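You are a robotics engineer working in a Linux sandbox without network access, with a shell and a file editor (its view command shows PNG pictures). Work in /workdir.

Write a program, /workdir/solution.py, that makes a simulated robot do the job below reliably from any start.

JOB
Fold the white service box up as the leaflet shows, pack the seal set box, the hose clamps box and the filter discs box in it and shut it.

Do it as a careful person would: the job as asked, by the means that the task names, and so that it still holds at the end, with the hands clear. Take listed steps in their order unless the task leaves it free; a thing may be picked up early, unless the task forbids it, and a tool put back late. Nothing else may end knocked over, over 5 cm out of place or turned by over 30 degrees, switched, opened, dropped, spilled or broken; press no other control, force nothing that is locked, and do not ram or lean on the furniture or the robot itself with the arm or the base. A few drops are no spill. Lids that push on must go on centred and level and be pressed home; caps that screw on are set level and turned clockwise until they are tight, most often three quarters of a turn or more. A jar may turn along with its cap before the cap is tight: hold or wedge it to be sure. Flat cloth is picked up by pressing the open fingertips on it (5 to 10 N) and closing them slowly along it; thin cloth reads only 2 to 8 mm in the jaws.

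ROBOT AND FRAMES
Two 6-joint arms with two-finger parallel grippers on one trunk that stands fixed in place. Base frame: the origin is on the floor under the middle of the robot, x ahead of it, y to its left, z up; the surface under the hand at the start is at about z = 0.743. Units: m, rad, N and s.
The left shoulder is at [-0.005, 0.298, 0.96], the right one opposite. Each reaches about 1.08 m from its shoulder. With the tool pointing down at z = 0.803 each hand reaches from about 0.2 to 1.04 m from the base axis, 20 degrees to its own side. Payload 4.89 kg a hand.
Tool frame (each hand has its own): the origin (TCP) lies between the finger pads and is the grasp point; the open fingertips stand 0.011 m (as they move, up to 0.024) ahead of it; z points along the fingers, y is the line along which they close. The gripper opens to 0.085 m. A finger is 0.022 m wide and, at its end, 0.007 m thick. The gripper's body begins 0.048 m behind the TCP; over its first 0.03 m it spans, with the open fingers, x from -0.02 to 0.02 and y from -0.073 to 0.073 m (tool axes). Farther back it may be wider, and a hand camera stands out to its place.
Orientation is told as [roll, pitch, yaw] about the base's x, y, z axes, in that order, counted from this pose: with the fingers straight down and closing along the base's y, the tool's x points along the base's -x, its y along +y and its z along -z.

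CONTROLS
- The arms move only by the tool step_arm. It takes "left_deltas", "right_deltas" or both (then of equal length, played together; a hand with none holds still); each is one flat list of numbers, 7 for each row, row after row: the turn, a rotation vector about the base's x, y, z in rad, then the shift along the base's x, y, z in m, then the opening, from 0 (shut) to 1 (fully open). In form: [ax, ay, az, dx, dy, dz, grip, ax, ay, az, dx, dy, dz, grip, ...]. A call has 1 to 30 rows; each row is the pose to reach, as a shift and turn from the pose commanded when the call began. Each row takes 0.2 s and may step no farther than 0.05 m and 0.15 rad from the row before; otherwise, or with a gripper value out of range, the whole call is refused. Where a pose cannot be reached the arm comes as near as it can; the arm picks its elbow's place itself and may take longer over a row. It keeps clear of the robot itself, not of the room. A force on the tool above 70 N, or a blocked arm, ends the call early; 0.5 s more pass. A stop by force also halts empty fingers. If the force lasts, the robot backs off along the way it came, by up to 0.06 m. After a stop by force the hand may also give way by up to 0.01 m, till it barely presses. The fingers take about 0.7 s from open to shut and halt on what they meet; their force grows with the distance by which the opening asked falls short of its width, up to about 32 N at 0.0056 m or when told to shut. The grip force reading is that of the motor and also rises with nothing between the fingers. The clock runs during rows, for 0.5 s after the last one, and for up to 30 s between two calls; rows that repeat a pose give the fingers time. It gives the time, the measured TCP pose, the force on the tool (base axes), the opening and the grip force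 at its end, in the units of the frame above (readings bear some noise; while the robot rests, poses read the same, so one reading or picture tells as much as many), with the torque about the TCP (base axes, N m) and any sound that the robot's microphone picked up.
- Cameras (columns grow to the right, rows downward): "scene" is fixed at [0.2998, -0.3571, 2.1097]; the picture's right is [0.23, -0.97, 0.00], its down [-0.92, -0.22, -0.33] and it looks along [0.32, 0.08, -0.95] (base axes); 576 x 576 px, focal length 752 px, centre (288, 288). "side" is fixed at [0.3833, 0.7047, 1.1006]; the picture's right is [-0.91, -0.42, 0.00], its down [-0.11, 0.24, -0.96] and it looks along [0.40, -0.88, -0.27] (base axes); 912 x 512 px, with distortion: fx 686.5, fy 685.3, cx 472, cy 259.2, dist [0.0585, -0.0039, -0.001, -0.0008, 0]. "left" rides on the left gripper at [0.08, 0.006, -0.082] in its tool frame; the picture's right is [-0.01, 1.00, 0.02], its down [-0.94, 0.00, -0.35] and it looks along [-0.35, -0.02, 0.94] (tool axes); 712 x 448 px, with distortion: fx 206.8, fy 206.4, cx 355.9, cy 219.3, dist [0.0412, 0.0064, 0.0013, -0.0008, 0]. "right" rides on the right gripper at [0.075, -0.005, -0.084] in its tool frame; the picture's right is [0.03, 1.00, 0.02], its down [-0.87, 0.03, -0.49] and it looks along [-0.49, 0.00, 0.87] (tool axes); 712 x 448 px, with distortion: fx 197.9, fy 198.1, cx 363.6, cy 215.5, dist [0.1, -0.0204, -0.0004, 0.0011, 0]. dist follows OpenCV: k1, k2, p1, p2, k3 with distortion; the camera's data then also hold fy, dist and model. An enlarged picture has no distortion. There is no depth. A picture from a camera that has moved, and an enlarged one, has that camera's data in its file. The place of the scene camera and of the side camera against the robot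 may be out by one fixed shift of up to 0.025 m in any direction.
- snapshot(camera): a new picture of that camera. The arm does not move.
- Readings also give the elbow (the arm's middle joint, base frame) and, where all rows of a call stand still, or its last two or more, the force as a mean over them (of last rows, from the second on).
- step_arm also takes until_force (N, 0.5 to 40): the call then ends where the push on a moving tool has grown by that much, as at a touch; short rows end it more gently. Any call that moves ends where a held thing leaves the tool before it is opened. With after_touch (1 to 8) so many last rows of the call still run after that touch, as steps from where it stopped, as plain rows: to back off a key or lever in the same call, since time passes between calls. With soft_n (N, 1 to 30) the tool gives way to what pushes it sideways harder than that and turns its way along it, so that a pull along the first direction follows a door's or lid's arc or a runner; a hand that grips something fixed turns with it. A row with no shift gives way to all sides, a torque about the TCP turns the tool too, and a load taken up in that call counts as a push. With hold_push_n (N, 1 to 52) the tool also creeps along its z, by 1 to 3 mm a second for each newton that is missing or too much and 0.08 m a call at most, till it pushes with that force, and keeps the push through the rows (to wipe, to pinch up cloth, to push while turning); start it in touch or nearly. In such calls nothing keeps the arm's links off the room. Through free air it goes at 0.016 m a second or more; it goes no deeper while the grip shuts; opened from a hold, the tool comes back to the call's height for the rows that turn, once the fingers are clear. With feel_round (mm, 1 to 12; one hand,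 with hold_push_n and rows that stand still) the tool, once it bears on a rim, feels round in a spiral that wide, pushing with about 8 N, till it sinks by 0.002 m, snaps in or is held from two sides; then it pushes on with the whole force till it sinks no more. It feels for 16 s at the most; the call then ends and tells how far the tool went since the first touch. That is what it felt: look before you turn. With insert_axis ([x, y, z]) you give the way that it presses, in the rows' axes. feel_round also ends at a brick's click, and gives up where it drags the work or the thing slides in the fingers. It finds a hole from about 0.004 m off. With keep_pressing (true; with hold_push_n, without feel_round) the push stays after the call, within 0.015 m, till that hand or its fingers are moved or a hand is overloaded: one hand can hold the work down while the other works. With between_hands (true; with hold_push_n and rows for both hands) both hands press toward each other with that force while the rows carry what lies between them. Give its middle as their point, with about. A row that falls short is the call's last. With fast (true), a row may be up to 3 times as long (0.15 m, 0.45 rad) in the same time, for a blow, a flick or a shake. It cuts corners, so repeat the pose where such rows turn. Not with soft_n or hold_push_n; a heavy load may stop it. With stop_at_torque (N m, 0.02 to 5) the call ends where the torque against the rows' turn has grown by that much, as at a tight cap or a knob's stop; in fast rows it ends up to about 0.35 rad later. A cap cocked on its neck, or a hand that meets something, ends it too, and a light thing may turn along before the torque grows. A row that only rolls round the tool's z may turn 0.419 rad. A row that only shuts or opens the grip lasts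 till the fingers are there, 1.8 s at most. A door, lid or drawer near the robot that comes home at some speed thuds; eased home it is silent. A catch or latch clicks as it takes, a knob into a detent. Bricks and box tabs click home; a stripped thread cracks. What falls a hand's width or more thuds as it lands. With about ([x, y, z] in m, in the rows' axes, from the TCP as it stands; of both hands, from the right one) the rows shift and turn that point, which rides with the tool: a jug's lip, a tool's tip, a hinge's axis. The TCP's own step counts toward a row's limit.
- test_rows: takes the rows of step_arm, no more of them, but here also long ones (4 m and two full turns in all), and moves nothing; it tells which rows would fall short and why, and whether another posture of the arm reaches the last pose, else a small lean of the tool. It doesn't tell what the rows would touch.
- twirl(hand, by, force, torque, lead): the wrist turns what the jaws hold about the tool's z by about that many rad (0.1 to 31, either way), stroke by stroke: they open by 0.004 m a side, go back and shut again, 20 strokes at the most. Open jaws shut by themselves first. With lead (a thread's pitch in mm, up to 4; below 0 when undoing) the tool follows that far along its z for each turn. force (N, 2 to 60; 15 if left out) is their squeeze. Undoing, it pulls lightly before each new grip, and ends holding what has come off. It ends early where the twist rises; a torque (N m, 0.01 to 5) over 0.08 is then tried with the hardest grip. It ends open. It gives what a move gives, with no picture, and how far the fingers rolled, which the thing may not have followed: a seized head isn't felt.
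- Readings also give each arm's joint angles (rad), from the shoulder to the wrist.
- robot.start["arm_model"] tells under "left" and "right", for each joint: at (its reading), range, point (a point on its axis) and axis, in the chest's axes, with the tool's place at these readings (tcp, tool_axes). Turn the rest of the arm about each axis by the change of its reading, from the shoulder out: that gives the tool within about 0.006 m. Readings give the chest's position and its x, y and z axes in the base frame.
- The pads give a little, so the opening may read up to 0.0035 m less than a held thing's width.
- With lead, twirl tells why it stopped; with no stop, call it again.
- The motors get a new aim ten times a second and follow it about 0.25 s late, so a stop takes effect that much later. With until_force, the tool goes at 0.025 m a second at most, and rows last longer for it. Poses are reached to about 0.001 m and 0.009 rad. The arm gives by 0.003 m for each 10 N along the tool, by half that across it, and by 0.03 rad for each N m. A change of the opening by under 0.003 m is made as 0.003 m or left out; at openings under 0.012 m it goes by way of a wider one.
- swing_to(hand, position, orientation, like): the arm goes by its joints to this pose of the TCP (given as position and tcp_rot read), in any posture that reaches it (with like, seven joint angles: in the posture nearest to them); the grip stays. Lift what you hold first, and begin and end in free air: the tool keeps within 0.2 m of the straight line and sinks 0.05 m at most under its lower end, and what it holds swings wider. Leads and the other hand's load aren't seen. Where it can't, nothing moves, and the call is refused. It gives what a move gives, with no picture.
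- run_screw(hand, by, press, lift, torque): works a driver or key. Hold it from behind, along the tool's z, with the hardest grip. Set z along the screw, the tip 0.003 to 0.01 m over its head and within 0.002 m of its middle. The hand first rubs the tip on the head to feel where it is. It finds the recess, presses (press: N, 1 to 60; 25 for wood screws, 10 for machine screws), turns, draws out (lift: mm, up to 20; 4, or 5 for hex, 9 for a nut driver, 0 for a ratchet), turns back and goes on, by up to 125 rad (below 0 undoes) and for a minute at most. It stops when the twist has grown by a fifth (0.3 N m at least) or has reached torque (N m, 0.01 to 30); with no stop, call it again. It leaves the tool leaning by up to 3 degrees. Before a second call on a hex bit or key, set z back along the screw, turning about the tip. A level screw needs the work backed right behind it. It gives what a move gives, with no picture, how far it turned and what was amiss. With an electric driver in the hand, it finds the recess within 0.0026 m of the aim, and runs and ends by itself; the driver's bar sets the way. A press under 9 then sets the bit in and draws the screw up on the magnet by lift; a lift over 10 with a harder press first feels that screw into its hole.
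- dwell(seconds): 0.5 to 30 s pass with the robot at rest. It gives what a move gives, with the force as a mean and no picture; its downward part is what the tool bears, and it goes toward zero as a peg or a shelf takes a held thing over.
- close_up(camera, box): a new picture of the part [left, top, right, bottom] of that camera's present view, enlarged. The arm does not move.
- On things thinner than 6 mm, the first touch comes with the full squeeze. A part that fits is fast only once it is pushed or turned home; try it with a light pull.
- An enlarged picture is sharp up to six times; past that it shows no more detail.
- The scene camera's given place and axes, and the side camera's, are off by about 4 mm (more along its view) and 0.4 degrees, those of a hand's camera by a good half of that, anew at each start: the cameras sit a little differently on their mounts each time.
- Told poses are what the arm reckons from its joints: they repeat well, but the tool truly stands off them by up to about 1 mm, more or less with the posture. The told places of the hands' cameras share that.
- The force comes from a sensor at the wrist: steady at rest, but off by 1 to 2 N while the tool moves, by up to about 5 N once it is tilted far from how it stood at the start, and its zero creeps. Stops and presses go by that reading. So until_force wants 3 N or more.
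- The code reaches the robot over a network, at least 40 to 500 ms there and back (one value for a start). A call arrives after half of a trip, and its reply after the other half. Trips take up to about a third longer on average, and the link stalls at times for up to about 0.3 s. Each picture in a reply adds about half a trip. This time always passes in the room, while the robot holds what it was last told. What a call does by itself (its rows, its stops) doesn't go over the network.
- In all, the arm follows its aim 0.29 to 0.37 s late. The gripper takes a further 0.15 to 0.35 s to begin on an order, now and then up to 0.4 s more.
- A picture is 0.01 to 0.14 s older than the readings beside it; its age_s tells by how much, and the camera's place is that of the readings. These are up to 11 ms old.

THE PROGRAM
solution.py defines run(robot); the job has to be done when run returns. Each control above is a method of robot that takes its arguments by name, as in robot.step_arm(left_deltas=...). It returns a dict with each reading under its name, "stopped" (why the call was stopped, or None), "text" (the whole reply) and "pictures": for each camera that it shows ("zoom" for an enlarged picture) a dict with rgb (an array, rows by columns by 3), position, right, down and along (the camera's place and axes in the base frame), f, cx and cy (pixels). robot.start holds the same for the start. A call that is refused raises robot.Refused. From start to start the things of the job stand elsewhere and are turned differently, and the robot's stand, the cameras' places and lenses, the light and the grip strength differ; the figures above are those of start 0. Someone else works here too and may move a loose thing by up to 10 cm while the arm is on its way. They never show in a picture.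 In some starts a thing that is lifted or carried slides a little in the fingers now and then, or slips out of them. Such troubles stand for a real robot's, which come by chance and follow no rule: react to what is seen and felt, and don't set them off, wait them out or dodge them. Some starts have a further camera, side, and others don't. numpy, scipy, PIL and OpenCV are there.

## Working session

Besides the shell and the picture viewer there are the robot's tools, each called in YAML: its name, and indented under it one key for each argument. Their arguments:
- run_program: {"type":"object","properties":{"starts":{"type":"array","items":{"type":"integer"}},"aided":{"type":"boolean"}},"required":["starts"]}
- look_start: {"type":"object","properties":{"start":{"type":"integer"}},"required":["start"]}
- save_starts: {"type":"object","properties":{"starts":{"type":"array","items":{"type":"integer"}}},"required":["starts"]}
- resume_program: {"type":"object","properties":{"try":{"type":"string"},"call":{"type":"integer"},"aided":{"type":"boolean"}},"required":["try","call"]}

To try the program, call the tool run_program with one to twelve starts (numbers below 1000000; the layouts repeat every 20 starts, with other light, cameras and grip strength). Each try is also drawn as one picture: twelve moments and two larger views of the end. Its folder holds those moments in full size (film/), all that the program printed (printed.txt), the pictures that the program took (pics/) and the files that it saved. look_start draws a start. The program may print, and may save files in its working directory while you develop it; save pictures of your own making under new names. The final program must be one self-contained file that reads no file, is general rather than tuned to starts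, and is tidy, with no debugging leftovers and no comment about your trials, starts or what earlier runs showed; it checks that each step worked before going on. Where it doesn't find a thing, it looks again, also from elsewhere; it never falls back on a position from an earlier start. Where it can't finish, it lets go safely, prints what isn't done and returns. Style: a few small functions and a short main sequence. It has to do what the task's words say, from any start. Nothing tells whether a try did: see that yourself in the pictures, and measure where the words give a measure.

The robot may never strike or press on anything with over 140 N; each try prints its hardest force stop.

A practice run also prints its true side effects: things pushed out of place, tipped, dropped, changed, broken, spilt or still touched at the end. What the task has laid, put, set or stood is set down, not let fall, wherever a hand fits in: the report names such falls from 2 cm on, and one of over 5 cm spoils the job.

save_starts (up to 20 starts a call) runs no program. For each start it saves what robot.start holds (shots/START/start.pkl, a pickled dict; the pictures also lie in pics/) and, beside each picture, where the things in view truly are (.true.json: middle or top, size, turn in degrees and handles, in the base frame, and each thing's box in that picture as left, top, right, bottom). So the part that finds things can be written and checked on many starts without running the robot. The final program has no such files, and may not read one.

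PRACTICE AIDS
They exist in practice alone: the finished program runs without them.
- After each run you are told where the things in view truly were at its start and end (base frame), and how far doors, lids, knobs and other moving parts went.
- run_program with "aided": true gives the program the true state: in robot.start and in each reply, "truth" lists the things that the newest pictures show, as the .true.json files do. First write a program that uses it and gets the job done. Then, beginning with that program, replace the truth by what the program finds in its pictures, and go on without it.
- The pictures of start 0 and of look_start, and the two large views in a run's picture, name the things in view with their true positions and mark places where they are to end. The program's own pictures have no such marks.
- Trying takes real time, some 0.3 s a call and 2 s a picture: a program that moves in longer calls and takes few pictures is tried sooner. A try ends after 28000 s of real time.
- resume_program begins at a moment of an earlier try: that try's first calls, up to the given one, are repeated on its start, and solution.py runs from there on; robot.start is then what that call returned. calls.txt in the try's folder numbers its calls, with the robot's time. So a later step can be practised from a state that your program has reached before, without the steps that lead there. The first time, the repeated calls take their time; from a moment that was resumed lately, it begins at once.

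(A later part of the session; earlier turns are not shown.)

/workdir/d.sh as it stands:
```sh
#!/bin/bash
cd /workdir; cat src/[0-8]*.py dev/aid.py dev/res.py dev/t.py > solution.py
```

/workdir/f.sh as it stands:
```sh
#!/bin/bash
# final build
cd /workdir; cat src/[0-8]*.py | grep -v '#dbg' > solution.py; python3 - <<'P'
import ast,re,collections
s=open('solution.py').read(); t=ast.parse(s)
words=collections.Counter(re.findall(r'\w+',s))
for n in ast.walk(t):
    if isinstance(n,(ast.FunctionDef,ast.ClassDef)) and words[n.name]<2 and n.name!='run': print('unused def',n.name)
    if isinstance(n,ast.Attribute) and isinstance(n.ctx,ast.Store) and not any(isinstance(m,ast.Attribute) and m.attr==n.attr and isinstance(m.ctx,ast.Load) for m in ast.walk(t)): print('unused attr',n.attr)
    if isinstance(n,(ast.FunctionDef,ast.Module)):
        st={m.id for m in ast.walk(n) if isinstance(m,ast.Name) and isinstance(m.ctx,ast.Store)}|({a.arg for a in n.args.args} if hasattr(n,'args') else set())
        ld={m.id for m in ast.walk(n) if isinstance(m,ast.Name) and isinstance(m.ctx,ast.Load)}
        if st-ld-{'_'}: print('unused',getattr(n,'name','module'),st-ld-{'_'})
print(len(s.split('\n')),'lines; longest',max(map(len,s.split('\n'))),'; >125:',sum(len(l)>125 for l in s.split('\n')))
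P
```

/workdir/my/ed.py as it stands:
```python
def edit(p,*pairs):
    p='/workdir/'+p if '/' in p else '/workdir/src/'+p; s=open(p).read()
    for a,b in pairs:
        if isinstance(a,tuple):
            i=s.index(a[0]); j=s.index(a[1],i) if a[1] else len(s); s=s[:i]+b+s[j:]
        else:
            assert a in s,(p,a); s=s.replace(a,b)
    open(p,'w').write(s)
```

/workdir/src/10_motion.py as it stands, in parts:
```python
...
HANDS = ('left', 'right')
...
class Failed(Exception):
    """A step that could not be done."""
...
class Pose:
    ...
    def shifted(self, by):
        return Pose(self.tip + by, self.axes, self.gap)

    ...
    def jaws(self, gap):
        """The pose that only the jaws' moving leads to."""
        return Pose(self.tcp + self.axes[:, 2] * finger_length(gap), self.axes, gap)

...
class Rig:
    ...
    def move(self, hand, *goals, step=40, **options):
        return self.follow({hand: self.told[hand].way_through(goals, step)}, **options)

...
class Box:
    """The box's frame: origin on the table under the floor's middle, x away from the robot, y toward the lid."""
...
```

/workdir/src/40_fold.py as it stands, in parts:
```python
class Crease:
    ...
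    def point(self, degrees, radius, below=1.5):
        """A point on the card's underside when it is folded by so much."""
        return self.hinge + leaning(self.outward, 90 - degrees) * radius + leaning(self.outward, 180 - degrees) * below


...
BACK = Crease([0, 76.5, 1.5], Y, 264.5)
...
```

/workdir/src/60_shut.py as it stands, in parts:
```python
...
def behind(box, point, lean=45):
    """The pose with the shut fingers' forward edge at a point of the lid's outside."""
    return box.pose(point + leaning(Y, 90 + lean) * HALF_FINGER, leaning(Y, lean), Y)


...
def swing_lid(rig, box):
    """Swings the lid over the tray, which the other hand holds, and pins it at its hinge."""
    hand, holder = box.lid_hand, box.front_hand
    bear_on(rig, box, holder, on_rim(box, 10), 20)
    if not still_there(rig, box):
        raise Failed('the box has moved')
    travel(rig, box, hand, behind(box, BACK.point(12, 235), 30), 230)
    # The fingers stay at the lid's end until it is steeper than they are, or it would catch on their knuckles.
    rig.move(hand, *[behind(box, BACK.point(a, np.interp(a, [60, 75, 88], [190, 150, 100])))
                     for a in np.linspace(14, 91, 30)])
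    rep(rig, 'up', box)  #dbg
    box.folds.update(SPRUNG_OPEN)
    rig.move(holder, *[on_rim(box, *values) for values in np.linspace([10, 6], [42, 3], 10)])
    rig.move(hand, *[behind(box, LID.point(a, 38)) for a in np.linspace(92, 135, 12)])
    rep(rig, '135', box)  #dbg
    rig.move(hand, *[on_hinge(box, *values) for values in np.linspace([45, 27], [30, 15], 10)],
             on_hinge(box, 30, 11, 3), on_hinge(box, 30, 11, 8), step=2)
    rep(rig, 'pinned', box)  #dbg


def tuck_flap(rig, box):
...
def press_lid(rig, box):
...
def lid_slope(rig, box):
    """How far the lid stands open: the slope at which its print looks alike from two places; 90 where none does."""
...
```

```bash
cd /workdir && grep -v '^ *$' runs/100_*/printed.txt | cut -c1-200
```

```text
[3] a=33 t=1184 FL [ 1.1 -0.6 -0.7] FR [-1.7 -1.  17.7] sL=89 sR=89 efL=90 efR=90 fw=90 wt=90 iw=90 lid=-1 wL=96 wR=96 flap=62 B=([0.69, 0.059, 0.745], -14.0, 0)
     lid hinge [130.5  38.7] corner in tool [-12.2   0.1 -19.4]
[6] a=43 t=1186 FL [ 1.2 -0.5 -0.7] FR [-1.9 -0.9 17.6] lid=0
     lid hinge [124.2  47.7] corner in tool [-12.3   0.2 -19.4]
[9] a=51 t=1187 FL [ 1.1 -0.7 -0.7] FR [-1.9 -0.9 17.9] lid=1
     lid hinge [118.1  52.7] corner in tool [-14.4  -0.  -18.7]
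[12] a=59 t=1189 FL [ 0.9 -0.4 -0.4] FR [-1.7 -1.1 17.4] lid=2
     lid hinge [110.8  57.7] corner in tool [-17.    0.3 -17.8]
[15] a=67 t=1191 FL [0.9 0.  0. ] FR [-1.8 -0.6 17.9] lid=3
     lid hinge [103.5  61.7] corner in tool [-27.4   0.7 -34.8]
[18] a=75 t=1192 FL [1.2 0.  0.2] FR [-1.8 -1.2 18. ] bw=73
     lid hinge [95.3 64.7] corner in tool [-42.7  -0.3 -50.4]
[21] a=83 t=1194 FL [1.2 0.  0.4] FR [-1.5 -0.9 18.2] ebL=92 bw=81
     lid hinge [86.1 66.7] corner in tool [-70.    0.3 -69. ]
[24] a=91 t=1196 FL [1.5 0.3 0.6] FR [-1.6 -0.9 17.9] ebR=92 bw=89 lid=4
     lid hinge [77.8 67.7] corner in tool [-71.3   0.3 -92.4]
[25] END t=1196 FL [ 1.5 -0.1  0.6] FR [-1.8 -0.5 17.9] 
```

```bash
cd /workdir && python3 - <<'E'
import sys; sys.path.insert(0,'my')
from ed import edit
edit('src/60_shut.py',
("""    rig.move(hand, *[behind(box, BACK.point(a, np.interp(a, [60, 75, 88], [190, 150, 100])))
                     for a in np.linspace(14, 91, 30)])
""","""    arc = [behind(box, BACK.point(a, np.interp(a, [60, 75, 88], [190, 150, 100]))) for a in np.linspace(14, 91, 28)]
    if rig.move(hand, *arc, until_force=12):
        raise Failed('the lid has caught')
"""))
E
cat > dev/t.py <<'E'
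def trial(rig):
    global bear_on, still_there, travel
    t=Box([690.3,58.7,742.3],-14.4)
    for h in HANDS: rig.told[h]=rig.told[h].jaws(0)
    rig.told['right']=rig.told['right'].shifted(-Z*5)
    keep=bear_on,still_there,travel
    bear_on=still_there=travel=lambda *a,**k:True
    swing_lid(rig,t)
    bear_on,still_there,travel=keep
    tuck_flap(rig,t); press_lid(rig,t); print(lid_slope(rig,t))
E
./d.sh
```

```text
(no output)
```

resume_program:
  try: "096_start120"
  call: 479
  aided: true

```text
start 120: the program ran to its end; ended at 1251 s after 20 calls; force stops 0; side effects: none; picture: runs/101_start120/film.png
truly, at the start (base frame, m): white service box middle [0.679, -0.151, 0.745], turned -32.0 degrees; seal set box middle [0.77, -0.555, 0.752], turned -166.0 degrees; white service box inside top [0.68, -0.149, 0.746], turned -32.0 degrees; hose clamps box middle [0.725, -0.455, 0.753], turned 131.0 degrees; filter discs box middle [0.6, -0.465, 0.752], turned 48.0 degrees; white service box left back ear middle [0.627, 0.002, 0.745], turned to 0.0 degrees (shut 90.0, open 0.0); white service box left side middle [0.573, -0.086, 0.745], turned to -0.0 degrees (shut 90.0, open 0.0); white service box left lid wing middle [0.698, 0.092, 0.745], turned to 0.0 degrees (shut 90.0, open 0.0); white service box back wall middle [0.736, -0.058, 0.745], turned to -0.0 degrees (shut 90.0, open 0.0); white service box lid middle [0.791, 0.031, 0.745], turned to -0.0 degrees (shut 90.0, open 0.0); white service box left front ear middle [0.519, -0.173, 0.745], turned to -0.0 degrees (shut 90.0, open 0.0); white service box front wall middle [0.621, -0.244, 0.745], turned to -0.0 degrees (shut 90.0, open 0.0); white service box right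 back ear middle [0.838, -0.129, 0.745], turned to 0.0 degrees (shut 90.0, open 0.0); white service box lid flap middle [0.843, 0.115, 0.745], turned to -0.0 degrees (shut 90.0, open 0.0); white service box wall top middle [0.602, -0.274, 0.745], turned to -0.0 degrees (shut 90.0, open 0.0); white service box right side middle [0.784, -0.216, 0.745], turned to -0.0 degrees (shut 90.0, open 0.0)
truly, at the end (base frame, m): white service box middle [0.691, 0.058, 0.745], turned -14.0 degrees; seal set box middle [0.642, 0.074, 0.755], turned -104.0 degrees; hose clamps box middle [0.726, 0.086, 0.756], turned 165.0 degrees; filter discs box middle [0.709, 0.029, 0.755], turned -105.0 degrees; white service box lid middle [0.693, 0.065, 0.807], turned to 93.8 degrees (shut 90.0, open 0.0); white service box back wall middle [0.71, 0.133, 0.778], turned to 88.2 degrees (shut 90.0, open 0.0); white service box left back ear middle [0.649, 0.145, 0.778], turned to 89.6 degrees (shut 90.0, open 0.0); white service box right back ear middle [0.77, 0.114, 0.778], turned to 89.6 degrees (shut 90.0, open 0.0); white service box left lid wing middle [0.61, 0.084, 0.783], turned to 96.0 degrees (shut 90.0, open 0.0); white service box right lid wing middle [0.774, 0.041, 0.783], turned to 96.3 degrees (shut 90.0, open 0.0); white service box wall top middle [0.673, -0.013, 0.81], turned to 89.6 degrees (shut 90.0, open 0.0); white service box left side middle [0.602, 0.081, 0.778], turned to 89.6 degrees (shut 90.0, open 0.0); white service box right side middle [0.78, 0.035, 0.778], turned to 89.6 degrees (shut 90.0, open 0.0); white service box lid flap middle [0.675, -0.005, 0.777], turned to 86.1 degrees (shut 90.0, open 0.0); white service box front wall middle [0.672, -0.016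, 0.778], turned to 89.6 degrees (shut 90.0, open 0.0); white service box inner wall middle [0.674, -0.009, 0.778], turned to 89.7 degrees (shut 90.0, open 0.0)
truly, parts that move: white service box left back ear turns from 90 (shut) to 0 (open) degrees: 0 at the start, 0 to 92.5 on the way, 89.6 at the end; white service box left side turns from 90 (shut) to 0 (open) degrees: -0 at the start, -0 to 89.6 on the way, 89.6 at the end; white service box left lid wing turns from 90 (shut) to 0 (open) degrees: 0 at the start, 0 to 96.1 on the way, 96 at the end; white service box back wall turns from 90 (shut) to 0 (open) degrees: -0 at the start, -0 to 90.5 on the way, 88.2 at the end; white service box lid turns from 90 (shut) to 0 (open) degrees: -0 at the start, -0.6 to 93.8 on the way, 93.8 at the end; white service box left front ear turns from 90 (shut) to 0 (open) degrees: -0 at the start, -0 to 90.4 on the way, 89.6 at the end; white service box front wall turns from 90 (shut) to 0 (open) degrees: -0 at the start, -0 to 90.3 on the way, 89.6 at the end; white service box right back ear turns from 90 (shut) to 0 (open) degrees: 0 at the start, 0 to 92.5 on the way, 89.6 at the end
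```

```bash
cd /workdir && grep -v '^ *$' runs/101_*/printed.txt | cut -c1-200
```

```text
[1] up t=1195 FL [1.1 0.4 0. ] FR [-1.7 -1.1 17.6] efL=90 efR=90 ebL=92 ebR=92 fw=90 wt=90 iw=90 bw=90 lid=3 wL=96 wR=96 B=([0.69, 0.059, 0.745], -14.0, 0)
[3] 135 t=1201 FL [2.7 2.1 2. ] FR [-0.4 -1.  10.7] lid=42 flap=62
[4] pinned t=1205 FL [-0.4 -1.1 19.2] FR [ 0.5 -0.6  9.1] lid=60
[6] tuck t=1212 FL [-0.4  0.6 19.2] FR [-0.3 -2.7  0.2] flap=109 B=([0.691, 0.059, 0.745], -14.0, 0)
[7] in t=1216 FL [-2.5  2.6 17.3] FR [-0.2 -1.1  0.1] lid=78 flap=99
[11] down t=1226 FL [-0.9  1.2 15.8] FR [-0.6 -0.9  7. ] lid=93 flap=88 B=([0.691, 0.058, 0.745], -14.0, 0)
   slope -1.0 0.9091225
-1.0
[20] END t=1250 FL [ 0.  -1.2  0.2] FR [-0.1  0.2  0.4] sL=90 sR=90 ebL=90 ebR=90 bw=88 lid=94 flap=86
```

```bash
cd /workdir && ./f.sh && cp solution.py keep/final_102.py && rm -rf keep/src_102 && cp -r src keep/src_102
```

```text
1373 lines; longest 122 ; >125: 0
```

run_program:
  starts: [122,123,124,125,126,127,128,129,140,160]

```text
start 122: the program ran to its end; ended at 1541 s after 480 calls; force stops 0; side effects: none; picture: runs/102_start122/film.png
truly, at the start (base frame, m): white service box middle [0.732, -0.122, 0.732], turned -3.0 degrees; seal set box middle [0.639, -0.434, 0.74], turned -177.0 degrees; white service box inside top [0.732, -0.121, 0.734], turned -3.0 degrees; hose clamps box middle [0.809, -0.402, 0.739], turned 60.0 degrees; filter discs box middle [0.549, -0.335, 0.739], turned -91.0 degrees; white service box left back ear middle [0.613, -0.014, 0.732], turned to 0.0 degrees (shut 90.0, open 0.0); white service box left side middle [0.608, -0.116, 0.732], turned to -0.0 degrees (shut 90.0, open 0.0); white service box left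 lid wing middle [0.631, 0.1, 0.732], turned to 0.0 degrees (shut 90.0, open 0.0); white service box back wall middle [0.737, -0.013, 0.732], turned to -0.0 degrees (shut 90.0, open 0.0); white service box left front ear middle [0.603, -0.219, 0.732], turned to -0.0 degrees (shut 90.0, open 0.0); white service box lid middle [0.742, 0.091, 0.732], turned to -0.0 degrees (shut 90.0, open 0.0); white service box front wall middle [0.727, -0.232, 0.732], turned to -0.0 degrees (shut 90.0, open 0.0); white service box inner wall middle [0.723, -0.303, 0.732], turned to -0.0 degrees (shut 90.0, open 0.0); white service box lid flap middle [0.747, 0.19, 0.732], turned to -0.0 degrees (shut 90.0, open 0.0); white service box wall top middle [0.725, -0.267, 0.732], turned to -0.0 degrees (shut 90.0, open 0.0)
truly, at the end (base frame, m): white service box middle [0.599, -0.053, 0.732], turned -4.0 degrees; seal set box middle [0.549, -0.049, 0.743], turned -93.0 degrees; white service box inside top [0.599, -0.052, 0.734], turned -4.0 degrees; hose clamps box middle [0.631, -0.021, 0.742], turned 177.0 degrees; filter discs box middle [0.624, -0.079, 0.742], turned 86.0 degrees; white service box lid middle [0.6, -0.046, 0.794], turned to 93.9 degrees (shut 90.0, open 0.0); white service box back wall middle [0.605, 0.024, 0.765], turned to 88.3 degrees (shut 90.0, open 0.0); white service box left back ear middle [0.543, 0.024, 0.765], turned to 91.3 degrees (shut 90.0, open 0.0); white service box right back ear middle [0.667, 0.014, 0.765], turned to 91.2 degrees (shut 90.0, open 0.0); white service box left lid wing middle [0.515, -0.042, 0.77], turned to 95.5 degrees (shut 90.0, open 0.0); white service box right lid wing middle [0.684, -0.055, 0.77], turned to 95.7 degrees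 (shut 90.0, open 0.0); white service box wall top middle [0.594, -0.126, 0.797], turned to 91.4 degrees (shut 90.0, open 0.0); white service box left side middle [0.508, -0.046, 0.765], turned to 90.1 degrees (shut 90.0, open 0.0); white service box right side middle [0.691, -0.06, 0.765], turned to 89.9 degrees (shut 90.0, open 0.0); white service box lid flap middle [0.594, -0.118, 0.764], turned to 86.0 degrees (shut 90.0, open 0.0); white service box inner wall middle [0.594, -0.123, 0.765], turned to 88.0 degrees (shut 90.0, open 0.0)
truly, parts that move: white service box left back ear turns from 90 (shut) to 0 (open) degrees: 0 at the start, -44.8 to 160.7 on the way, 91.3 at the end; white service box left side turns from 90 (shut) to 0 (open) degrees: -0 at the start, -0 to 151.2 on the way, 90.1 at the end; white service box left lid wing turns from 90 (shut) to 0 (open) degrees: 0 at the start, 0 to 162.6 on the way, 95.5 at the end; white service box back wall turns from 90 (shut) to 0 (open) degrees: -0 at the start, -0 to 90.5 on the way, 88.3 at the end; white service box left front ear turns from 90 (shut) to 0 (open) degrees: -0 at the start, -44.8 to 159.9 on the way, 89.6 at the end; white service box lid turns from 90 (shut) to 0 (open) degrees: -0 at the start, -0.4 to 93.9 on the way, 93.9 at the end; white service box front wall turns from 90 (shut) to 0 (open) degrees: -0 at the start, -0 to 90.4 on the way, 89.6 at the end; white service box inner wall turns from 90 (shut) to 0 (open) degrees: -0 at the start, -0 to 109.8 on the way, 88 at the end
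The box is folded, packed and shut.

start 123: the program ran to its end; ended at 1122 s after 419 calls; force stops 0; side effects: none; picture: runs/102_start123/film.png
truly, at the start (base frame, m): white service box middle [0.646, 0.102, 0.734], turned 6.0 degrees; seal set box middle [0.606, -0.337, 0.741], turned 49.0 degrees; white service box inside top [0.645, 0.104, 0.735], turned 6.0 degrees; hose clamps box middle [0.832, -0.131, 0.741], turned -121.0 degrees; filter discs box middle [0.743, -0.172, 0.741], turned 56.0 degrees; white service box right lid wing middle [0.734, 0.329, 0.734], turned to 0.0 degrees (shut 90.0, open 0.0); white service box lid middle [0.623, 0.314, 0.734], turned to -0.0 degrees (shut 90.0, open 0.0); white service box right back ear middle [0.758, 0.217, 0.734], turned to 0.0 degrees (shut 90.0, open 0.0); white service box back wall middle [0.634, 0.21, 0.734], turned to -0.0 degrees (shut 90.0, open 0.0); white service box lid flap middle [0.613, 0.413, 0.734], turned to -0.0 degrees (shut 90.0, open 0.0); white service box left lid wing middle [0.512, 0.306, 0.734], turned to 0.0 degrees (shut 90.0, open 0.0); white service box right side middle [0.769, 0.115, 0.734], turned to -0.0 degrees (shut 90.0, open 0.0); leaflet middle [1.007, 0.313, 0.865], turned -84.0 degrees; white service box left back ear middle [0.512, 0.191, 0.734], turned to 0.0 degrees (shut 90.0, open 0.0); white service box left side middle [0.522, 0.089, 0.734], turned to -0.0 degrees (shut 90.0, open 0.0); white service box right front ear middle [0.78, 0.013, 0.734], turned to -0.0 degrees (shut 90.0, open 0.0)
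truly, at the end (base frame, m): white service box middle [0.643, 0.074, 0.734], turned 0.0 degrees; seal set box middle [0.597, 0.077, 0.744], turned -89.0 degrees; white service box inside top [0.643, 0.076, 0.735], turned 0.0 degrees; hose clamps box middle [0.672, 0.111, 0.744], turned 0.0 degrees; filter discs box middle [0.67, 0.051, 0.744], turned -90.0 degrees; white service box lid middle [0.643, 0.081, 0.796], turned to 93.7 degrees (shut 90.0, open 0.0); white service box back wall middle [0.643, 0.152, 0.766], turned to 88.3 degrees (shut 90.0, open 0.0); white service box right back ear middle [0.705, 0.147, 0.766], turned to 91.0 degrees (shut 90.0, open 0.0); white service box left back ear middle [0.581, 0.147, 0.766], turned to 91.1 degrees (shut 90.0, open 0.0); white service box left lid wing middle [0.559, 0.078, 0.772], turned to 95.8 degrees (shut 90.0, open 0.0); white service box right lid wing middle [0.728, 0.078, 0.772], turned to 95.2 degrees (shut 90.0, open 0.0); white service box wall top middle [0.643, 0.001, 0.799], turned to 91.4 degrees (shut 90.0, open 0.0); white service box left side middle [0.552, 0.074, 0.766], turned to 90.0 degrees (shut 90.0, open 0.0); white service box right side middle [0.735, 0.074, 0.766], turned to 89.7 degrees (shut 90.0, open 0.0); white service box lid flap middle [0.643, 0.009, 0.766], turned to 86.2 degrees (shut 90.0, open 0.0); white service box inner wall middle [0.643, 0.004, 0.767], turned to 88.0 degrees (shut 90.0, open 0.0)
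truly, parts that move: white service box right lid wing turns from 90 (shut) to 0 (open) degrees: 0 at the start, 0 to 162 on the way, 95.2 at the end; white service box lid turns from 90 (shut) to 0 (open) degrees: -0 at the start, -0.5 to 93.7 on the way, 93.7 at the end; white service box right back ear turns from 90 (shut) to 0 (open) degrees: 0 at the start, -28.4 to 161 on the way, 91 at the end; white service box back wall turns from 90 (shut) to 0 (open) degrees: -0 at the start, -0 to 90.4 on the way, 88.3 at the end; white service box lid flap turns from 90 (shut) to 0 (open) degrees: -0 at the start, -0 to 111.4 on the way, 86.2 at the end; white service box left lid wing turns from 90 (shut) to 0 (open) degrees: 0 at the start, 0 to 163.1 on the way, 95.8 at the end; white service box right side turns from 90 (shut) to 0 (open) degrees: -0 at the start, -0 to 147.3 on the way, 89.7 at the end; white service box left back ear turns from 90 (shut) to 0 (open) degrees: 0 at the start, -45.4 to 159.3 on the way, 91.1 at the end
The box is folded, packed and shut.

start 124: the program ran to its end; ended at 1256 s after 464 calls; force stops 0; side effects: none; picture: runs/102_start124/film.png
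truly, at the start (base frame, m): white service box middle [0.518, 0.146, 0.75], turned 33.0 degrees; seal set box middle [0.624, -0.171, 0.757], turned -28.0 degrees; white service box inside top [0.517, 0.147, 0.751], turned 33.0 degrees; hose clamps box middle [0.773, -0.23, 0.758], turned 124.0 degrees; filter discs box middle [0.624, -0.262, 0.757], turned -9.0 degrees; white service box right side middle [0.622, 0.213, 0.75], turned to -0.0 degrees (shut 90.0, open 0.0); white service box right front ear middle [0.678, 0.127, 0.75], turned to -0.0 degrees (shut 90.0, open 0.0); white service box front wall middle [0.578, 0.054, 0.75], turned to -0.0 degrees (shut 90.0, open 0.0); white service box wall top middle [0.597, 0.024, 0.75], turned to -0.0 degrees (shut 90.0, open 0.0); white service box right back ear middle [0.566, 0.299, 0.75], turned to 0.0 degrees (shut 90.0, open 0.0); white service box back wall middle [0.459, 0.237, 0.75], turned to -0.0 degrees (shut 90.0, open 0.0); white service box inner wall middle [0.617, -0.006, 0.75], turned to -0.0 degrees (shut 90.0, open 0.0); white service box left side middle [0.414, 0.078, 0.75], turned to -0.0 degrees (shut 90.0, open 0.0); white service box left front ear middle [0.47, -0.008, 0.75], turned to -0.0 degrees (shut 90.0, open 0.0); white service box left back ear middle [0.358, 0.164, 0.75], turned to 0.0 degrees (shut 90.0, open 0.0); white service box right lid wing middle [0.494, 0.388, 0.75], turned to 0.0 degrees (shut 90.0, open 0.0)
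truly, at the end (base frame, m): white service box middle [0.572, 0.142, 0.75], turned 13.0 degrees; seal set box middle [0.524, 0.133, 0.76], turned -78.0 degrees; white service box inside top [0.572, 0.144, 0.751], turned 13.0 degrees; hose clamps box middle [0.589, 0.184, 0.761], turned -168.0 degrees; filter discs box middle [0.601, 0.122, 0.76], turned -168.0 degrees; white service box lid middle [0.57, 0.149, 0.812], turned to 93.5 degrees (shut 90.0, open 0.0); white service box back wall middle [0.555, 0.218, 0.782], turned to 88.2 degrees (shut 90.0, open 0.0); white service box left back ear middle [0.496, 0.2, 0.782], turned to 91.1 degrees (shut 90.0, open 0.0); white service box right back ear middle [0.616, 0.227, 0.782], turned to 91.1 degrees (shut 90.0, open 0.0); white service box left lid wing middle [0.488, 0.128, 0.788], turned to 94.3 degrees (shut 90.0, open 0.0); white service box wall top middle [0.588, 0.071, 0.815], turned to 91.4 degrees (shut 90.0, open 0.0); white service box right lid wing middle [0.654, 0.165, 0.788], turned to 94.3 degrees (shut 90.0, open 0.0); white service box left side middle [0.483, 0.122, 0.782], turned to 90.1 degrees (shut 90.0, open 0.0); white service box right side middle [0.661, 0.162, 0.782], turned to 90.1 degrees (shut 90.0, open 0.0); white service box lid flap middle [0.586, 0.079, 0.782], turned to 86.4 degrees (shut 90.0, open 0.0); white service box front wall middle [0.589, 0.067, 0.782], turned to 89.6 degrees (shut 90.0, open 0.0)
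truly, parts that move: white service box right side turns from 90 (shut) to 0 (open) degrees: -0 at the start, -0 to 148.6 on the way, 90.1 at the end; white service box right front ear turns from 90 (shut) to 0 (open) degrees: -0 at the start, -34.1 to 159.5 on the way, 89.6 at the end; white service box front wall turns from 90 (shut) to 0 (open) degrees: -0 at the start, -0 to 90.5 on the way, 89.6 at the end; white service box wall top turns from 90 (shut) to 0 (open) degrees: -0 at the start, -0 to 98 on the way, 91.4 at the end; white service box right back ear turns from 90 (shut) to 0 (open) degrees: 0 at the start, -34.1 to 160.3 on the way, 91.1 at the end; white service box back wall turns from 90 (shut) to 0 (open) degrees: -0 at the start, -0 to 90.5 on the way, 88.2 at the end; white service box inner wall turns from 90 (shut) to 0 (open) degrees: -0 at the start, -0 to 109.6 on the way, 88 at the end; white service box left side turns from 90 (shut) to 0 (open) degrees: -0 at the start, -0 to 148.8 on the way, 90.1 at the end
The box is folded, packed and shut.

start 125: the program ran to its end; ended at 1350 s after 504 calls; force stops 0; side effects: none; picture: runs/102_start125/film.png
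truly, at the start (base frame, m): white service box middle [0.629, 0.098, 0.744], turned -21.0 degrees; seal set box middle [0.573, -0.334, 0.751], turned -20.0 degrees; white service box inside top [0.63, 0.1, 0.746], turned -21.0 degrees; hose clamps box middle [0.643, -0.252, 0.752], turned 22.0 degrees; filter discs box middle [0.511, -0.171, 0.752], turned -162.0 degrees; white service box left side middle [0.513, 0.143, 0.744], turned to -0.0 degrees (shut 90.0, open 0.0); white service box left front ear middle [0.477, 0.047, 0.744], turned to -0.0 degrees (shut 90.0, open 0.0); white service box left back ear middle [0.55, 0.239, 0.744], turned to 0.0 degrees (shut 90.0, open 0.0); white service box front wall middle [0.59, -0.004, 0.744], turned to -0.0 degrees (shut 90.0, open 0.0); white service box back wall middle [0.668, 0.201, 0.744], turned to -0.0 degrees (shut 90.0, open 0.0); white service box wall top middle [0.577, -0.037, 0.744], turned to -0.0 degrees (shut 90.0, open 0.0); white service box inner wall middle [0.565, -0.07, 0.744], turned to -0.0 degrees (shut 90.0, open 0.0); white service box right side middle [0.745, 0.054, 0.744], turned to -0.0 degrees (shut 90.0, open 0.0); white service box left lid wing middle [0.602, 0.341, 0.744], turned to 0.0 degrees (shut 90.0, open 0.0); white service box right front ear middle [0.708, -0.042, 0.744], turned to -0.0 degrees (shut 90.0, open 0.0); white service box lid middle [0.705, 0.298, 0.744], turned to -0.0 degrees (shut 90.0, open 0.0)
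truly, at the end (base frame, m): white service box middle [0.561, 0.087, 0.744], turned 1.0 degrees; seal set box middle [0.511, 0.088, 0.754], turned 92.0 degrees; white service box inside top [0.561, 0.088, 0.746], turned 1.0 degrees; hose clamps box middle [0.587, 0.126, 0.755], turned 2.0 degrees; filter discs box middle [0.587, 0.062, 0.755], turned 1.0 degrees; white service box lid middle [0.56, 0.094, 0.807], turned to 93.7 degrees (shut 90.0, open 0.0); white service box back wall middle [0.559, 0.164, 0.777], turned to 88.2 degrees (shut 90.0, open 0.0); white service box right back ear middle [0.621, 0.162, 0.777], turned to 89.5 degrees (shut 90.0, open 0.0); white service box left back ear middle [0.497, 0.159, 0.777], turned to 89.6 degrees (shut 90.0, open 0.0); white service box left lid wing middle [0.475, 0.089, 0.782], turned to 94.5 degrees (shut 90.0, open 0.0); white service box right lid wing middle [0.646, 0.093, 0.782], turned to 94.0 degrees (shut 90.0, open 0.0); white service box wall top middle [0.562, 0.013, 0.809], turned to 90.0 degrees (shut 90.0, open 0.0); white service box left side middle [0.469, 0.084, 0.777], turned to 89.7 degrees (shut 90.0, open 0.0); white service box right side middle [0.652, 0.089, 0.777], turned to 89.6 degrees (shut 90.0, open 0.0); white service box lid flap middle [0.562, 0.022, 0.777], turned to 86.2 degrees (shut 90.0, open 0.0); white service box front wall middle [0.562, 0.01, 0.777], turned to 89.6 degrees (shut 90.0, open 0.0)
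truly, parts that move: white service box left side turns from 90 (shut) to 0 (open) degrees: -0 at the start, -0 to 150.3 on the way, 89.7 at the end; white service box left front ear turns from 90 (shut) to 0 (open) degrees: -0 at the start, -41.1 to 158.7 on the way, 89.6 at the end; white service box left back ear turns from 90 (shut) to 0 (open) degrees: 0 at the start, -41.1 to 160.5 on the way, 89.6 at the end; white service box front wall turns from 90 (shut) to 0 (open) degrees: -0 at the start, -0 to 90.4 on the way, 89.6 at the end; white service box back wall turns from 90 (shut) to 0 (open) degrees: -0 at the start, -0 to 90.5 on the way, 88.2 at the end; white service box wall top turns from 90 (shut) to 0 (open) degrees: -0 at the start, -0 to 96.8 on the way, 90 at the end; white service box inner wall turns from 90 (shut) to 0 (open) degrees: -0 at the start, -0 to 99 on the way, 89.4 at the end; white service box right side turns from 90 (shut) to 0 (open) degrees: -0 at the start, -0 to 147.2 on the way, 89.6 at the end
The try to shut the lid did not work.
The box is folded, packed and shut.

start 126: the program ran to its end; ended at 1236 s after 471 calls; force stops 0; side effects: none; picture: runs/102_start126/film.png
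truly, at the start (base frame, m): white service box middle [0.66, -0.043, 0.734], turned 7.0 degrees; seal set box middle [0.753, -0.327, 0.741], turned 141.0 degrees; white service box inside top [0.66, -0.042, 0.735], turned 7.0 degrees; hose clamps box middle [0.726, -0.457, 0.741], turned -166.0 degrees; filter discs box middle [0.648, -0.353, 0.742], turned -34.0 degrees; white service box back wall middle [0.646, 0.065, 0.734], turned to -0.0 degrees (shut 90.0, open 0.0); white service box lid middle [0.633, 0.168, 0.734], turned to 0.0 degrees (shut 90.0, open 0.0); white service box left back ear middle [0.524, 0.043, 0.734], turned to 0.0 degrees (shut 90.0, open 0.0); white service box right back ear middle [0.77, 0.074, 0.734], turned to 0.0 degrees (shut 90.0, open 0.0); white service box left lid wing middle [0.522, 0.158, 0.734], turned to 0.0 degrees (shut 90.0, open 0.0); white service box right lid wing middle [0.743, 0.186, 0.734], turned to 0.0 degrees (shut 90.0, open 0.0); white service box left side middle [0.537, -0.059, 0.734], turned to 0.0 degrees (shut 90.0, open 0.0); white service box right side middle [0.783, -0.028, 0.734], turned to -0.0 degrees (shut 90.0, open 0.0); white service box lid flap middle [0.62, 0.267, 0.734], turned to -0.0 degrees (shut 90.0, open 0.0); white service box front wall middle [0.674, -0.152, 0.734], turned to -0.0 degrees (shut 90.0, open 0.0); white service box left front ear middle [0.55, -0.161, 0.734], turned to -0.0 degrees (shut 90.0, open 0.0)
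truly, at the end (base frame, m): white service box middle [0.612, 0.039, 0.734], turned -5.0 degrees; seal set box middle [0.563, 0.042, 0.744], turned 85.0 degrees; white service box inside top [0.612, 0.04, 0.735], turned -5.0 degrees; hose clamps box middle [0.644, 0.072, 0.744], turned 175.0 degrees; filter discs box middle [0.635, 0.011, 0.745], turned 174.0 degrees; white service box lid middle [0.613, 0.046, 0.796], turned to 94.0 degrees (shut 90.0, open 0.0); white service box back wall middle [0.619, 0.116, 0.766], turned to 88.4 degrees (shut 90.0, open 0.0); white service box left back ear middle [0.557, 0.116, 0.766], turned to 92.1 degrees (shut 90.0, open 0.0); white service box right back ear middle [0.681, 0.106, 0.766], turned to 89.8 degrees (shut 90.0, open 0.0); white service box left lid wing middle [0.528, 0.05, 0.771], turned to 95.0 degrees (shut 90.0, open 0.0); white service box right lid wing middle [0.697, 0.036, 0.771], turned to 95.4 degrees (shut 90.0, open 0.0); white service box wall top middle [0.606, -0.034, 0.799], turned to 91.5 degrees (shut 90.0, open 0.0); white service box left side middle [0.521, 0.047, 0.766], turned to 89.8 degrees (shut 90.0, open 0.0); white service box right side middle [0.704, 0.031, 0.766], turned to 89.7 degrees (shut 90.0, open 0.0); white service box lid flap middle [0.607, -0.026, 0.765], turned to 85.9 degrees (shut 90.0, open 0.0); white service box inner wall middle [0.606, -0.031, 0.766], turned to 87.9 degrees (shut 90.0, open 0.0)
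truly, parts that move: white service box back wall turns from 90 (shut) to 0 (open) degrees: -0 at the start, -0 to 90.4 on the way, 88.4 at the end; white service box lid turns from 90 (shut) to 0 (open) degrees: 0 at the start, 0 to 94 on the way, 94 at the end; white service box left back ear turns from 90 (shut) to 0 (open) degrees: 0 at the start, -39.5 to 161.1 on the way, 92.1 at the end; white service box right back ear turns from 90 (shut) to 0 (open) degrees: 0 at the start, -38.2 to 158 on the way, 89.8 at the end; white service box left lid wing turns from 90 (shut) to 0 (open) degrees: 0 at the start, 0 to 161.7 on the way, 95 at the end; white service box right lid wing turns from 90 (shut) to 0 (open) degrees: 0 at the start, 0 to 162.3 on the way, 95.4 at the end; white service box left side turns from 90 (shut) to 0 (open) degrees: 0 at the start, 0 to 149.9 on the way, 89.8 at the end; white service box right side turns from 90 (shut) to 0 (open) degrees: -0 at the start, -0 to 149.6 on the way, 89.7 at the end
The box is folded, packed and shut.

start 127: the program ran to its end; ended at 1203 s after 457 calls; force stops 0; side effects: none; picture: runs/102_start127/film.png
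truly, at the start (base frame, m): white service box middle [0.696, -0.045, 0.741], turned 52.0 degrees; seal set box middle [0.823, -0.39, 0.749], turned -166.0 degrees; white service box inside top [0.694, -0.044, 0.743], turned 52.0 degrees; hose clamps box middle [0.966, -0.161, 0.749], turned 172.0 degrees; filter discs box middle [0.743, -0.281, 0.749], turned -25.0 degrees; white service box back wall middle [0.61, 0.023, 0.741], turned to -0.0 degrees (shut 90.0, open 0.0); white service box right back ear middle [0.692, 0.116, 0.741], turned to 0.0 degrees (shut 90.0, open 0.0); white service box lid middle [0.528, 0.087, 0.741], turned to -0.0 degrees (shut 90.0, open 0.0); white service box right lid wing middle [0.595, 0.177, 0.741], turned to 0.0 degrees (shut 90.0, open 0.0); white service box right side middle [0.773, 0.052, 0.741], turned to -0.0 degrees (shut 90.0, open 0.0); white service box left back ear middle [0.538, -0.079, 0.741], turned to 0.0 degrees (shut 90.0, open 0.0); white service box left lid wing middle [0.457, 0.002, 0.741], turned to 0.0 degrees (shut 90.0, open 0.0); white service box left side middle [0.619, -0.143, 0.741], turned to -0.0 degrees (shut 90.0, open 0.0); white service box lid flap middle [0.451, 0.149, 0.741], turned to -0.0 degrees (shut 90.0, open 0.0); white service box right front ear middle [0.853, -0.012, 0.741], turned to -0.0 degrees (shut 90.0, open 0.0); white service box front wall middle [0.782, -0.113, 0.741], turned to -0.0 degrees (shut 90.0, open 0.0)
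truly, at the end (base frame, m): white service box middle [0.618, -0.04, 0.741], turned 37.0 degrees; seal set box middle [0.577, -0.069, 0.752], turned -53.0 degrees; white service box inside top [0.617, -0.039, 0.743], turned 37.0 degrees; hose clamps box middle [0.617, 0.004, 0.752], turned -143.0 degrees; filter discs box middle [0.653, -0.046, 0.752], turned -144.0 degrees; white service box lid middle [0.614, -0.035, 0.805], turned to 93.3 degrees (shut 90.0, open 0.0); white service box back wall middle [0.571, 0.022, 0.774], turned to 88.2 degrees (shut 90.0, open 0.0); white service box left back ear middle [0.525, -0.019, 0.774], turned to 90.5 degrees (shut 90.0, open 0.0); white service box right back ear middle [0.624, 0.055, 0.774], turned to 90.4 degrees (shut 90.0, open 0.0); white service box left lid wing middle [0.547, -0.088, 0.78], turned to 93.6 degrees (shut 90.0, open 0.0); white service box right lid wing middle [0.684, 0.014, 0.78], turned to 94.6 degrees (shut 90.0, open 0.0); white service box wall top middle [0.662, -0.099, 0.806], turned to 92.1 degrees (shut 90.0, open 0.0); white service box left side middle [0.545, -0.096, 0.774], turned to 89.6 degrees (shut 90.0, open 0.0); white service box right side middle [0.691, 0.015, 0.774], turned to 89.6 degrees (shut 90.0, open 0.0); white service box lid flap middle [0.657, -0.093, 0.775], turned to 86.7 degrees (shut 90.0, open 0.0); white service box front wall middle [0.664, -0.102, 0.774], turned to 89.6 degrees (shut 90.0, open 0.0)
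truly, parts that move: white service box back wall turns from 90 (shut) to 0 (open) degrees: -0 at the start, -0 to 90.4 on the way, 88.2 at the end; white service box right back ear turns from 90 (shut) to 0 (open) degrees: 0 at the start, -40.9 to 160.3 on the way, 90.4 at the end; white service box lid turns from 90 (shut) to 0 (open) degrees: -0 at the start, -0 to 93.3 on the way, 93.3 at the end; white service box right lid wing turns from 90 (shut) to 0 (open) degrees: 0 at the start, 0 to 160.9 on the way, 94.6 at the end; white service box right side turns from 90 (shut) to 0 (open) degrees: -0 at the start, -0 to 150.3 on the way, 89.6 at the end; white service box left back ear turns from 90 (shut) to 0 (open) degrees: 0 at the start, -42 to 159 on the way, 90.5 at the end; white service box left lid wing turns from 90 (shut) to 0 (open) degrees: 0 at the start, 0 to 159.4 on the way, 93.6 at the end; white service box left side turns from 90 (shut) to 0 (open) degrees: -0 at the start, -0 to 150.5 on the way, 89.6 at the end
The box is folded, packed and shut.

start 128: the program ran to its end; ended at 1155 s after 467 calls; force stops 0; side effects: none; picture: runs/102_start128/film.png
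truly, at the start (base frame, m): white service box middle [0.539, 0.133, 0.749], turned -5.0 degrees; seal set box middle [0.786, -0.253, 0.756], turned -58.0 degrees; white service box inside top [0.539, 0.135, 0.75], turned -5.0 degrees; hose clamps box middle [0.549, -0.241, 0.756], turned -34.0 degrees; filter discs box middle [0.758, -0.083, 0.756], turned 95.0 degrees; white service box back wall middle [0.549, 0.242, 0.749], turned to -0.0 degrees (shut 90.0, open 0.0); white service box left side middle [0.415, 0.145, 0.749], turned to -0.0 degrees (shut 90.0, open 0.0); white service box right side middle [0.663, 0.122, 0.749], turned to -0.0 degrees (shut 90.0, open 0.0); white service box front wall middle [0.529, 0.025, 0.749], turned to -0.0 degrees (shut 90.0, open 0.0); white service box left back ear middle [0.425, 0.247, 0.749], turned to 0.0 degrees (shut 90.0, open 0.0); white service box right back ear middle [0.672, 0.224, 0.749], turned to 0.0 degrees (shut 90.0, open 0.0); white service box wall top middle [0.526, -0.011, 0.749], turned to -0.0 degrees (shut 90.0, open 0.0); white service box left front ear middle [0.406, 0.042, 0.749], turned to -0.0 degrees (shut 90.0, open 0.0); white service box right front ear middle [0.653, 0.02, 0.749], turned to -0.0 degrees (shut 90.0, open 0.0); white service box lid middle [0.558, 0.346, 0.749], turned to -0.0 degrees (shut 90.0, open 0.0); white service box inner wall middle [0.523, -0.046, 0.749], turned to -0.0 degrees (shut 90.0, open 0.0)
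truly, at the end (base frame, m): white service box middle [0.574, 0.14, 0.749], turned 10.0 degrees; seal set box middle [0.525, 0.133, 0.759], turned 100.0 degrees; white service box inside top [0.573, 0.141, 0.75], turned 10.0 degrees; hose clamps box middle [0.594, 0.18, 0.759], turned 10.0 degrees; filter discs box middle [0.603, 0.121, 0.759], turned -80.0 degrees; white service box lid middle [0.572, 0.147, 0.812], turned to 93.5 degrees (shut 90.0, open 0.0); white service box back wall middle [0.56, 0.216, 0.781], turned to 88.2 degrees (shut 90.0, open 0.0); white service box left back ear middle [0.5, 0.2, 0.781], turned to 90.5 degrees (shut 90.0, open 0.0); white service box right back ear middle [0.622, 0.223, 0.781], turned to 90.4 degrees (shut 90.0, open 0.0); white service box wall top middle [0.587, 0.067, 0.814], turned to 89.7 degrees (shut 90.0, open 0.0); white service box left lid wing middle [0.489, 0.129, 0.787], turned to 94.4 degrees (shut 90.0, open 0.0); white service box right lid wing middle [0.657, 0.159, 0.787], turned to 94.4 degrees (shut 90.0, open 0.0); white service box left side middle [0.483, 0.123, 0.781], turned to 90.0 degrees (shut 90.0, open 0.0); white service box right side middle [0.664, 0.156, 0.781], turned to 89.6 degrees (shut 90.0, open 0.0); white service box lid flap middle [0.585, 0.075, 0.782], turned to 86.5 degrees (shut 90.0, open 0.0); white service box front wall middle [0.587, 0.064, 0.781], turned to 89.6 degrees (shut 90.0, open 0.0)
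truly, parts that move: white service box back wall turns from 90 (shut) to 0 (open) degrees: -0 at the start, -0 to 90.4 on the way, 88.2 at the end; white service box left side turns from 90 (shut) to 0 (open) degrees: -0 at the start, -0 to 150.8 on the way, 90 at the end; white service box right side turns from 90 (shut) to 0 (open) degrees: -0 at the start, -0 to 147.4 on the way, 89.6 at the end; white service box front wall turns from 90 (shut) to 0 (open) degrees: -0 at the start, -0 to 90.4 on the way, 89.6 at the end; white service box left back ear turns from 90 (shut) to 0 (open) degrees: 0 at the start, -43 to 159.7 on the way, 90.5 at the end; white service box right back ear turns from 90 (shut) to 0 (open) degrees: 0 at the start, -28.9 to 159.7 on the way, 90.4 at the end; white service box wall top turns from 90 (shut) to 0 (open) degrees: -0 at the start, -0 to 96.9 on the way, 89.7 at the end; white service box left front ear turns from 90 (shut) to 0 (open) degrees: -0 at the start, -43.1 to 158.5 on the way, 89.6 at the end
The box is folded, packed and shut.

start 129: the program ran to its end; ended at 1269 s after 483 calls; force stops 0; side effects: none; picture: runs/102_start129/film.png
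truly, at the start (base frame, m): white service box middle [0.594, -0.075, 0.737], turned 18.0 degrees; seal set box middle [0.674, -0.408, 0.743], turned 143.0 degrees; white service box inside top [0.594, -0.073, 0.738], turned 18.0 degrees; hose clamps box middle [0.573, -0.41, 0.745], turned 176.0 degrees; filter discs box middle [0.475, -0.319, 0.744], turned 139.0 degrees; white service box back wall middle [0.561, 0.029, 0.737], turned to -0.0 degrees (shut 90.0, open 0.0); white service box right back ear middle [0.681, 0.061, 0.737], turned to 0.0 degrees (shut 90.0, open 0.0); white service box lid middle [0.529, 0.128, 0.737], turned to -0.0 degrees (shut 90.0, open 0.0); white service box right lid wing middle [0.634, 0.166, 0.737], turned to 0.0 degrees (shut 90.0, open 0.0); white service box right side middle [0.712, -0.037, 0.737], turned to -0.0 degrees (shut 90.0, open 0.0); white service box left back ear middle [0.445, -0.015, 0.737], turned to 0.0 degrees (shut 90.0, open 0.0); white service box left lid wing middle [0.421, 0.097, 0.737], turned to 0.0 degrees (shut 90.0, open 0.0); white service box left side middle [0.476, -0.113, 0.737], turned to 0.0 degrees (shut 90.0, open 0.0); white service box lid flap middle [0.498, 0.223, 0.737], turned to -0.0 degrees (shut 90.0, open 0.0); white service box front wall middle [0.628, -0.179, 0.737], turned to -0.0 degrees (shut 90.0, open 0.0); white service box right front ear middle [0.744, -0.134, 0.737], turned to -0.0 degrees (shut 90.0, open 0.0)
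truly, at the end (base frame, m): white service box middle [0.574, 0.064, 0.737], turned -13.0 degrees; seal set box middle [0.525, 0.077, 0.746], turned -102.0 degrees; white service box inside top [0.575, 0.066, 0.738], turned -13.0 degrees; hose clamps box middle [0.607, 0.091, 0.748], turned 167.0 degrees; filter discs box middle [0.592, 0.035, 0.747], turned -103.0 degrees; white service box lid middle [0.576, 0.071, 0.799], turned to 93.5 degrees (shut 90.0, open 0.0); white service box back wall middle [0.592, 0.14, 0.769], turned to 88.2 degrees (shut 90.0, open 0.0); white service box right back ear middle [0.651, 0.122, 0.769], turned to 90.3 degrees (shut 90.0, open 0.0); white service box left back ear middle [0.53, 0.149, 0.769], turned to 90.1 degrees (shut 90.0, open 0.0); white service box right lid wing middle [0.659, 0.049, 0.775], turned to 93.8 degrees (shut 90.0, open 0.0); white service box left lid wing middle [0.492, 0.087, 0.775], turned to 94.5 degrees (shut 90.0, open 0.0); white service box wall top middle [0.558, -0.008, 0.802], turned to 89.6 degrees (shut 90.0, open 0.0); white service box right side middle [0.664, 0.044, 0.769], turned to 89.7 degrees (shut 90.0, open 0.0); white service box left side middle [0.485, 0.084, 0.769], turned to 89.6 degrees (shut 90.0, open 0.0); white service box lid flap middle [0.56, 0.001, 0.769], turned to 86.4 degrees (shut 90.0, open 0.0); white service box inner wall middle [0.559, -0.004, 0.77], turned to 89.7 degrees (shut 90.0, open 0.0)
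truly, parts that move: white service box back wall turns from 90 (shut) to 0 (open) degrees: -0 at the start, -0 to 90.4 on the way, 88.2 at the end; white service box right back ear turns from 90 (shut) to 0 (open) degrees: 0 at the start, -32.9 to 160.7 on the way, 90.3 at the end; white service box lid turns from 90 (shut) to 0 (open) degrees: -0 at the start, -0 to 93.5 on the way, 93.5 at the end; white service box right lid wing turns from 90 (shut) to 0 (open) degrees: 0 at the start, 0 to 159.6 on the way, 93.8 at the end; white service box right side turns from 90 (shut) to 0 (open) degrees: -0 at the start, -0 to 148.4 on the way, 89.7 at the end; white service box left back ear turns from 90 (shut) to 0 (open) degrees: 0 at the start, -38.3 to 159 on the way, 90.1 at the end; white service box left lid wing turns from 90 (shut) to 0 (open) degrees: 0 at the start, 0 to 160.9 on the way, 94.5 at the end; white service box left side turns from 90 (shut) to 0 (open) degrees: 0 at the start, 0 to 149.6 on the way, 89.6 at the end
The box is folded, packed and shut.

start 140: the program ran to its end; ended at 1166 s after 491 calls; force stops 0; side effects: none; picture: runs/102_start140/film.png
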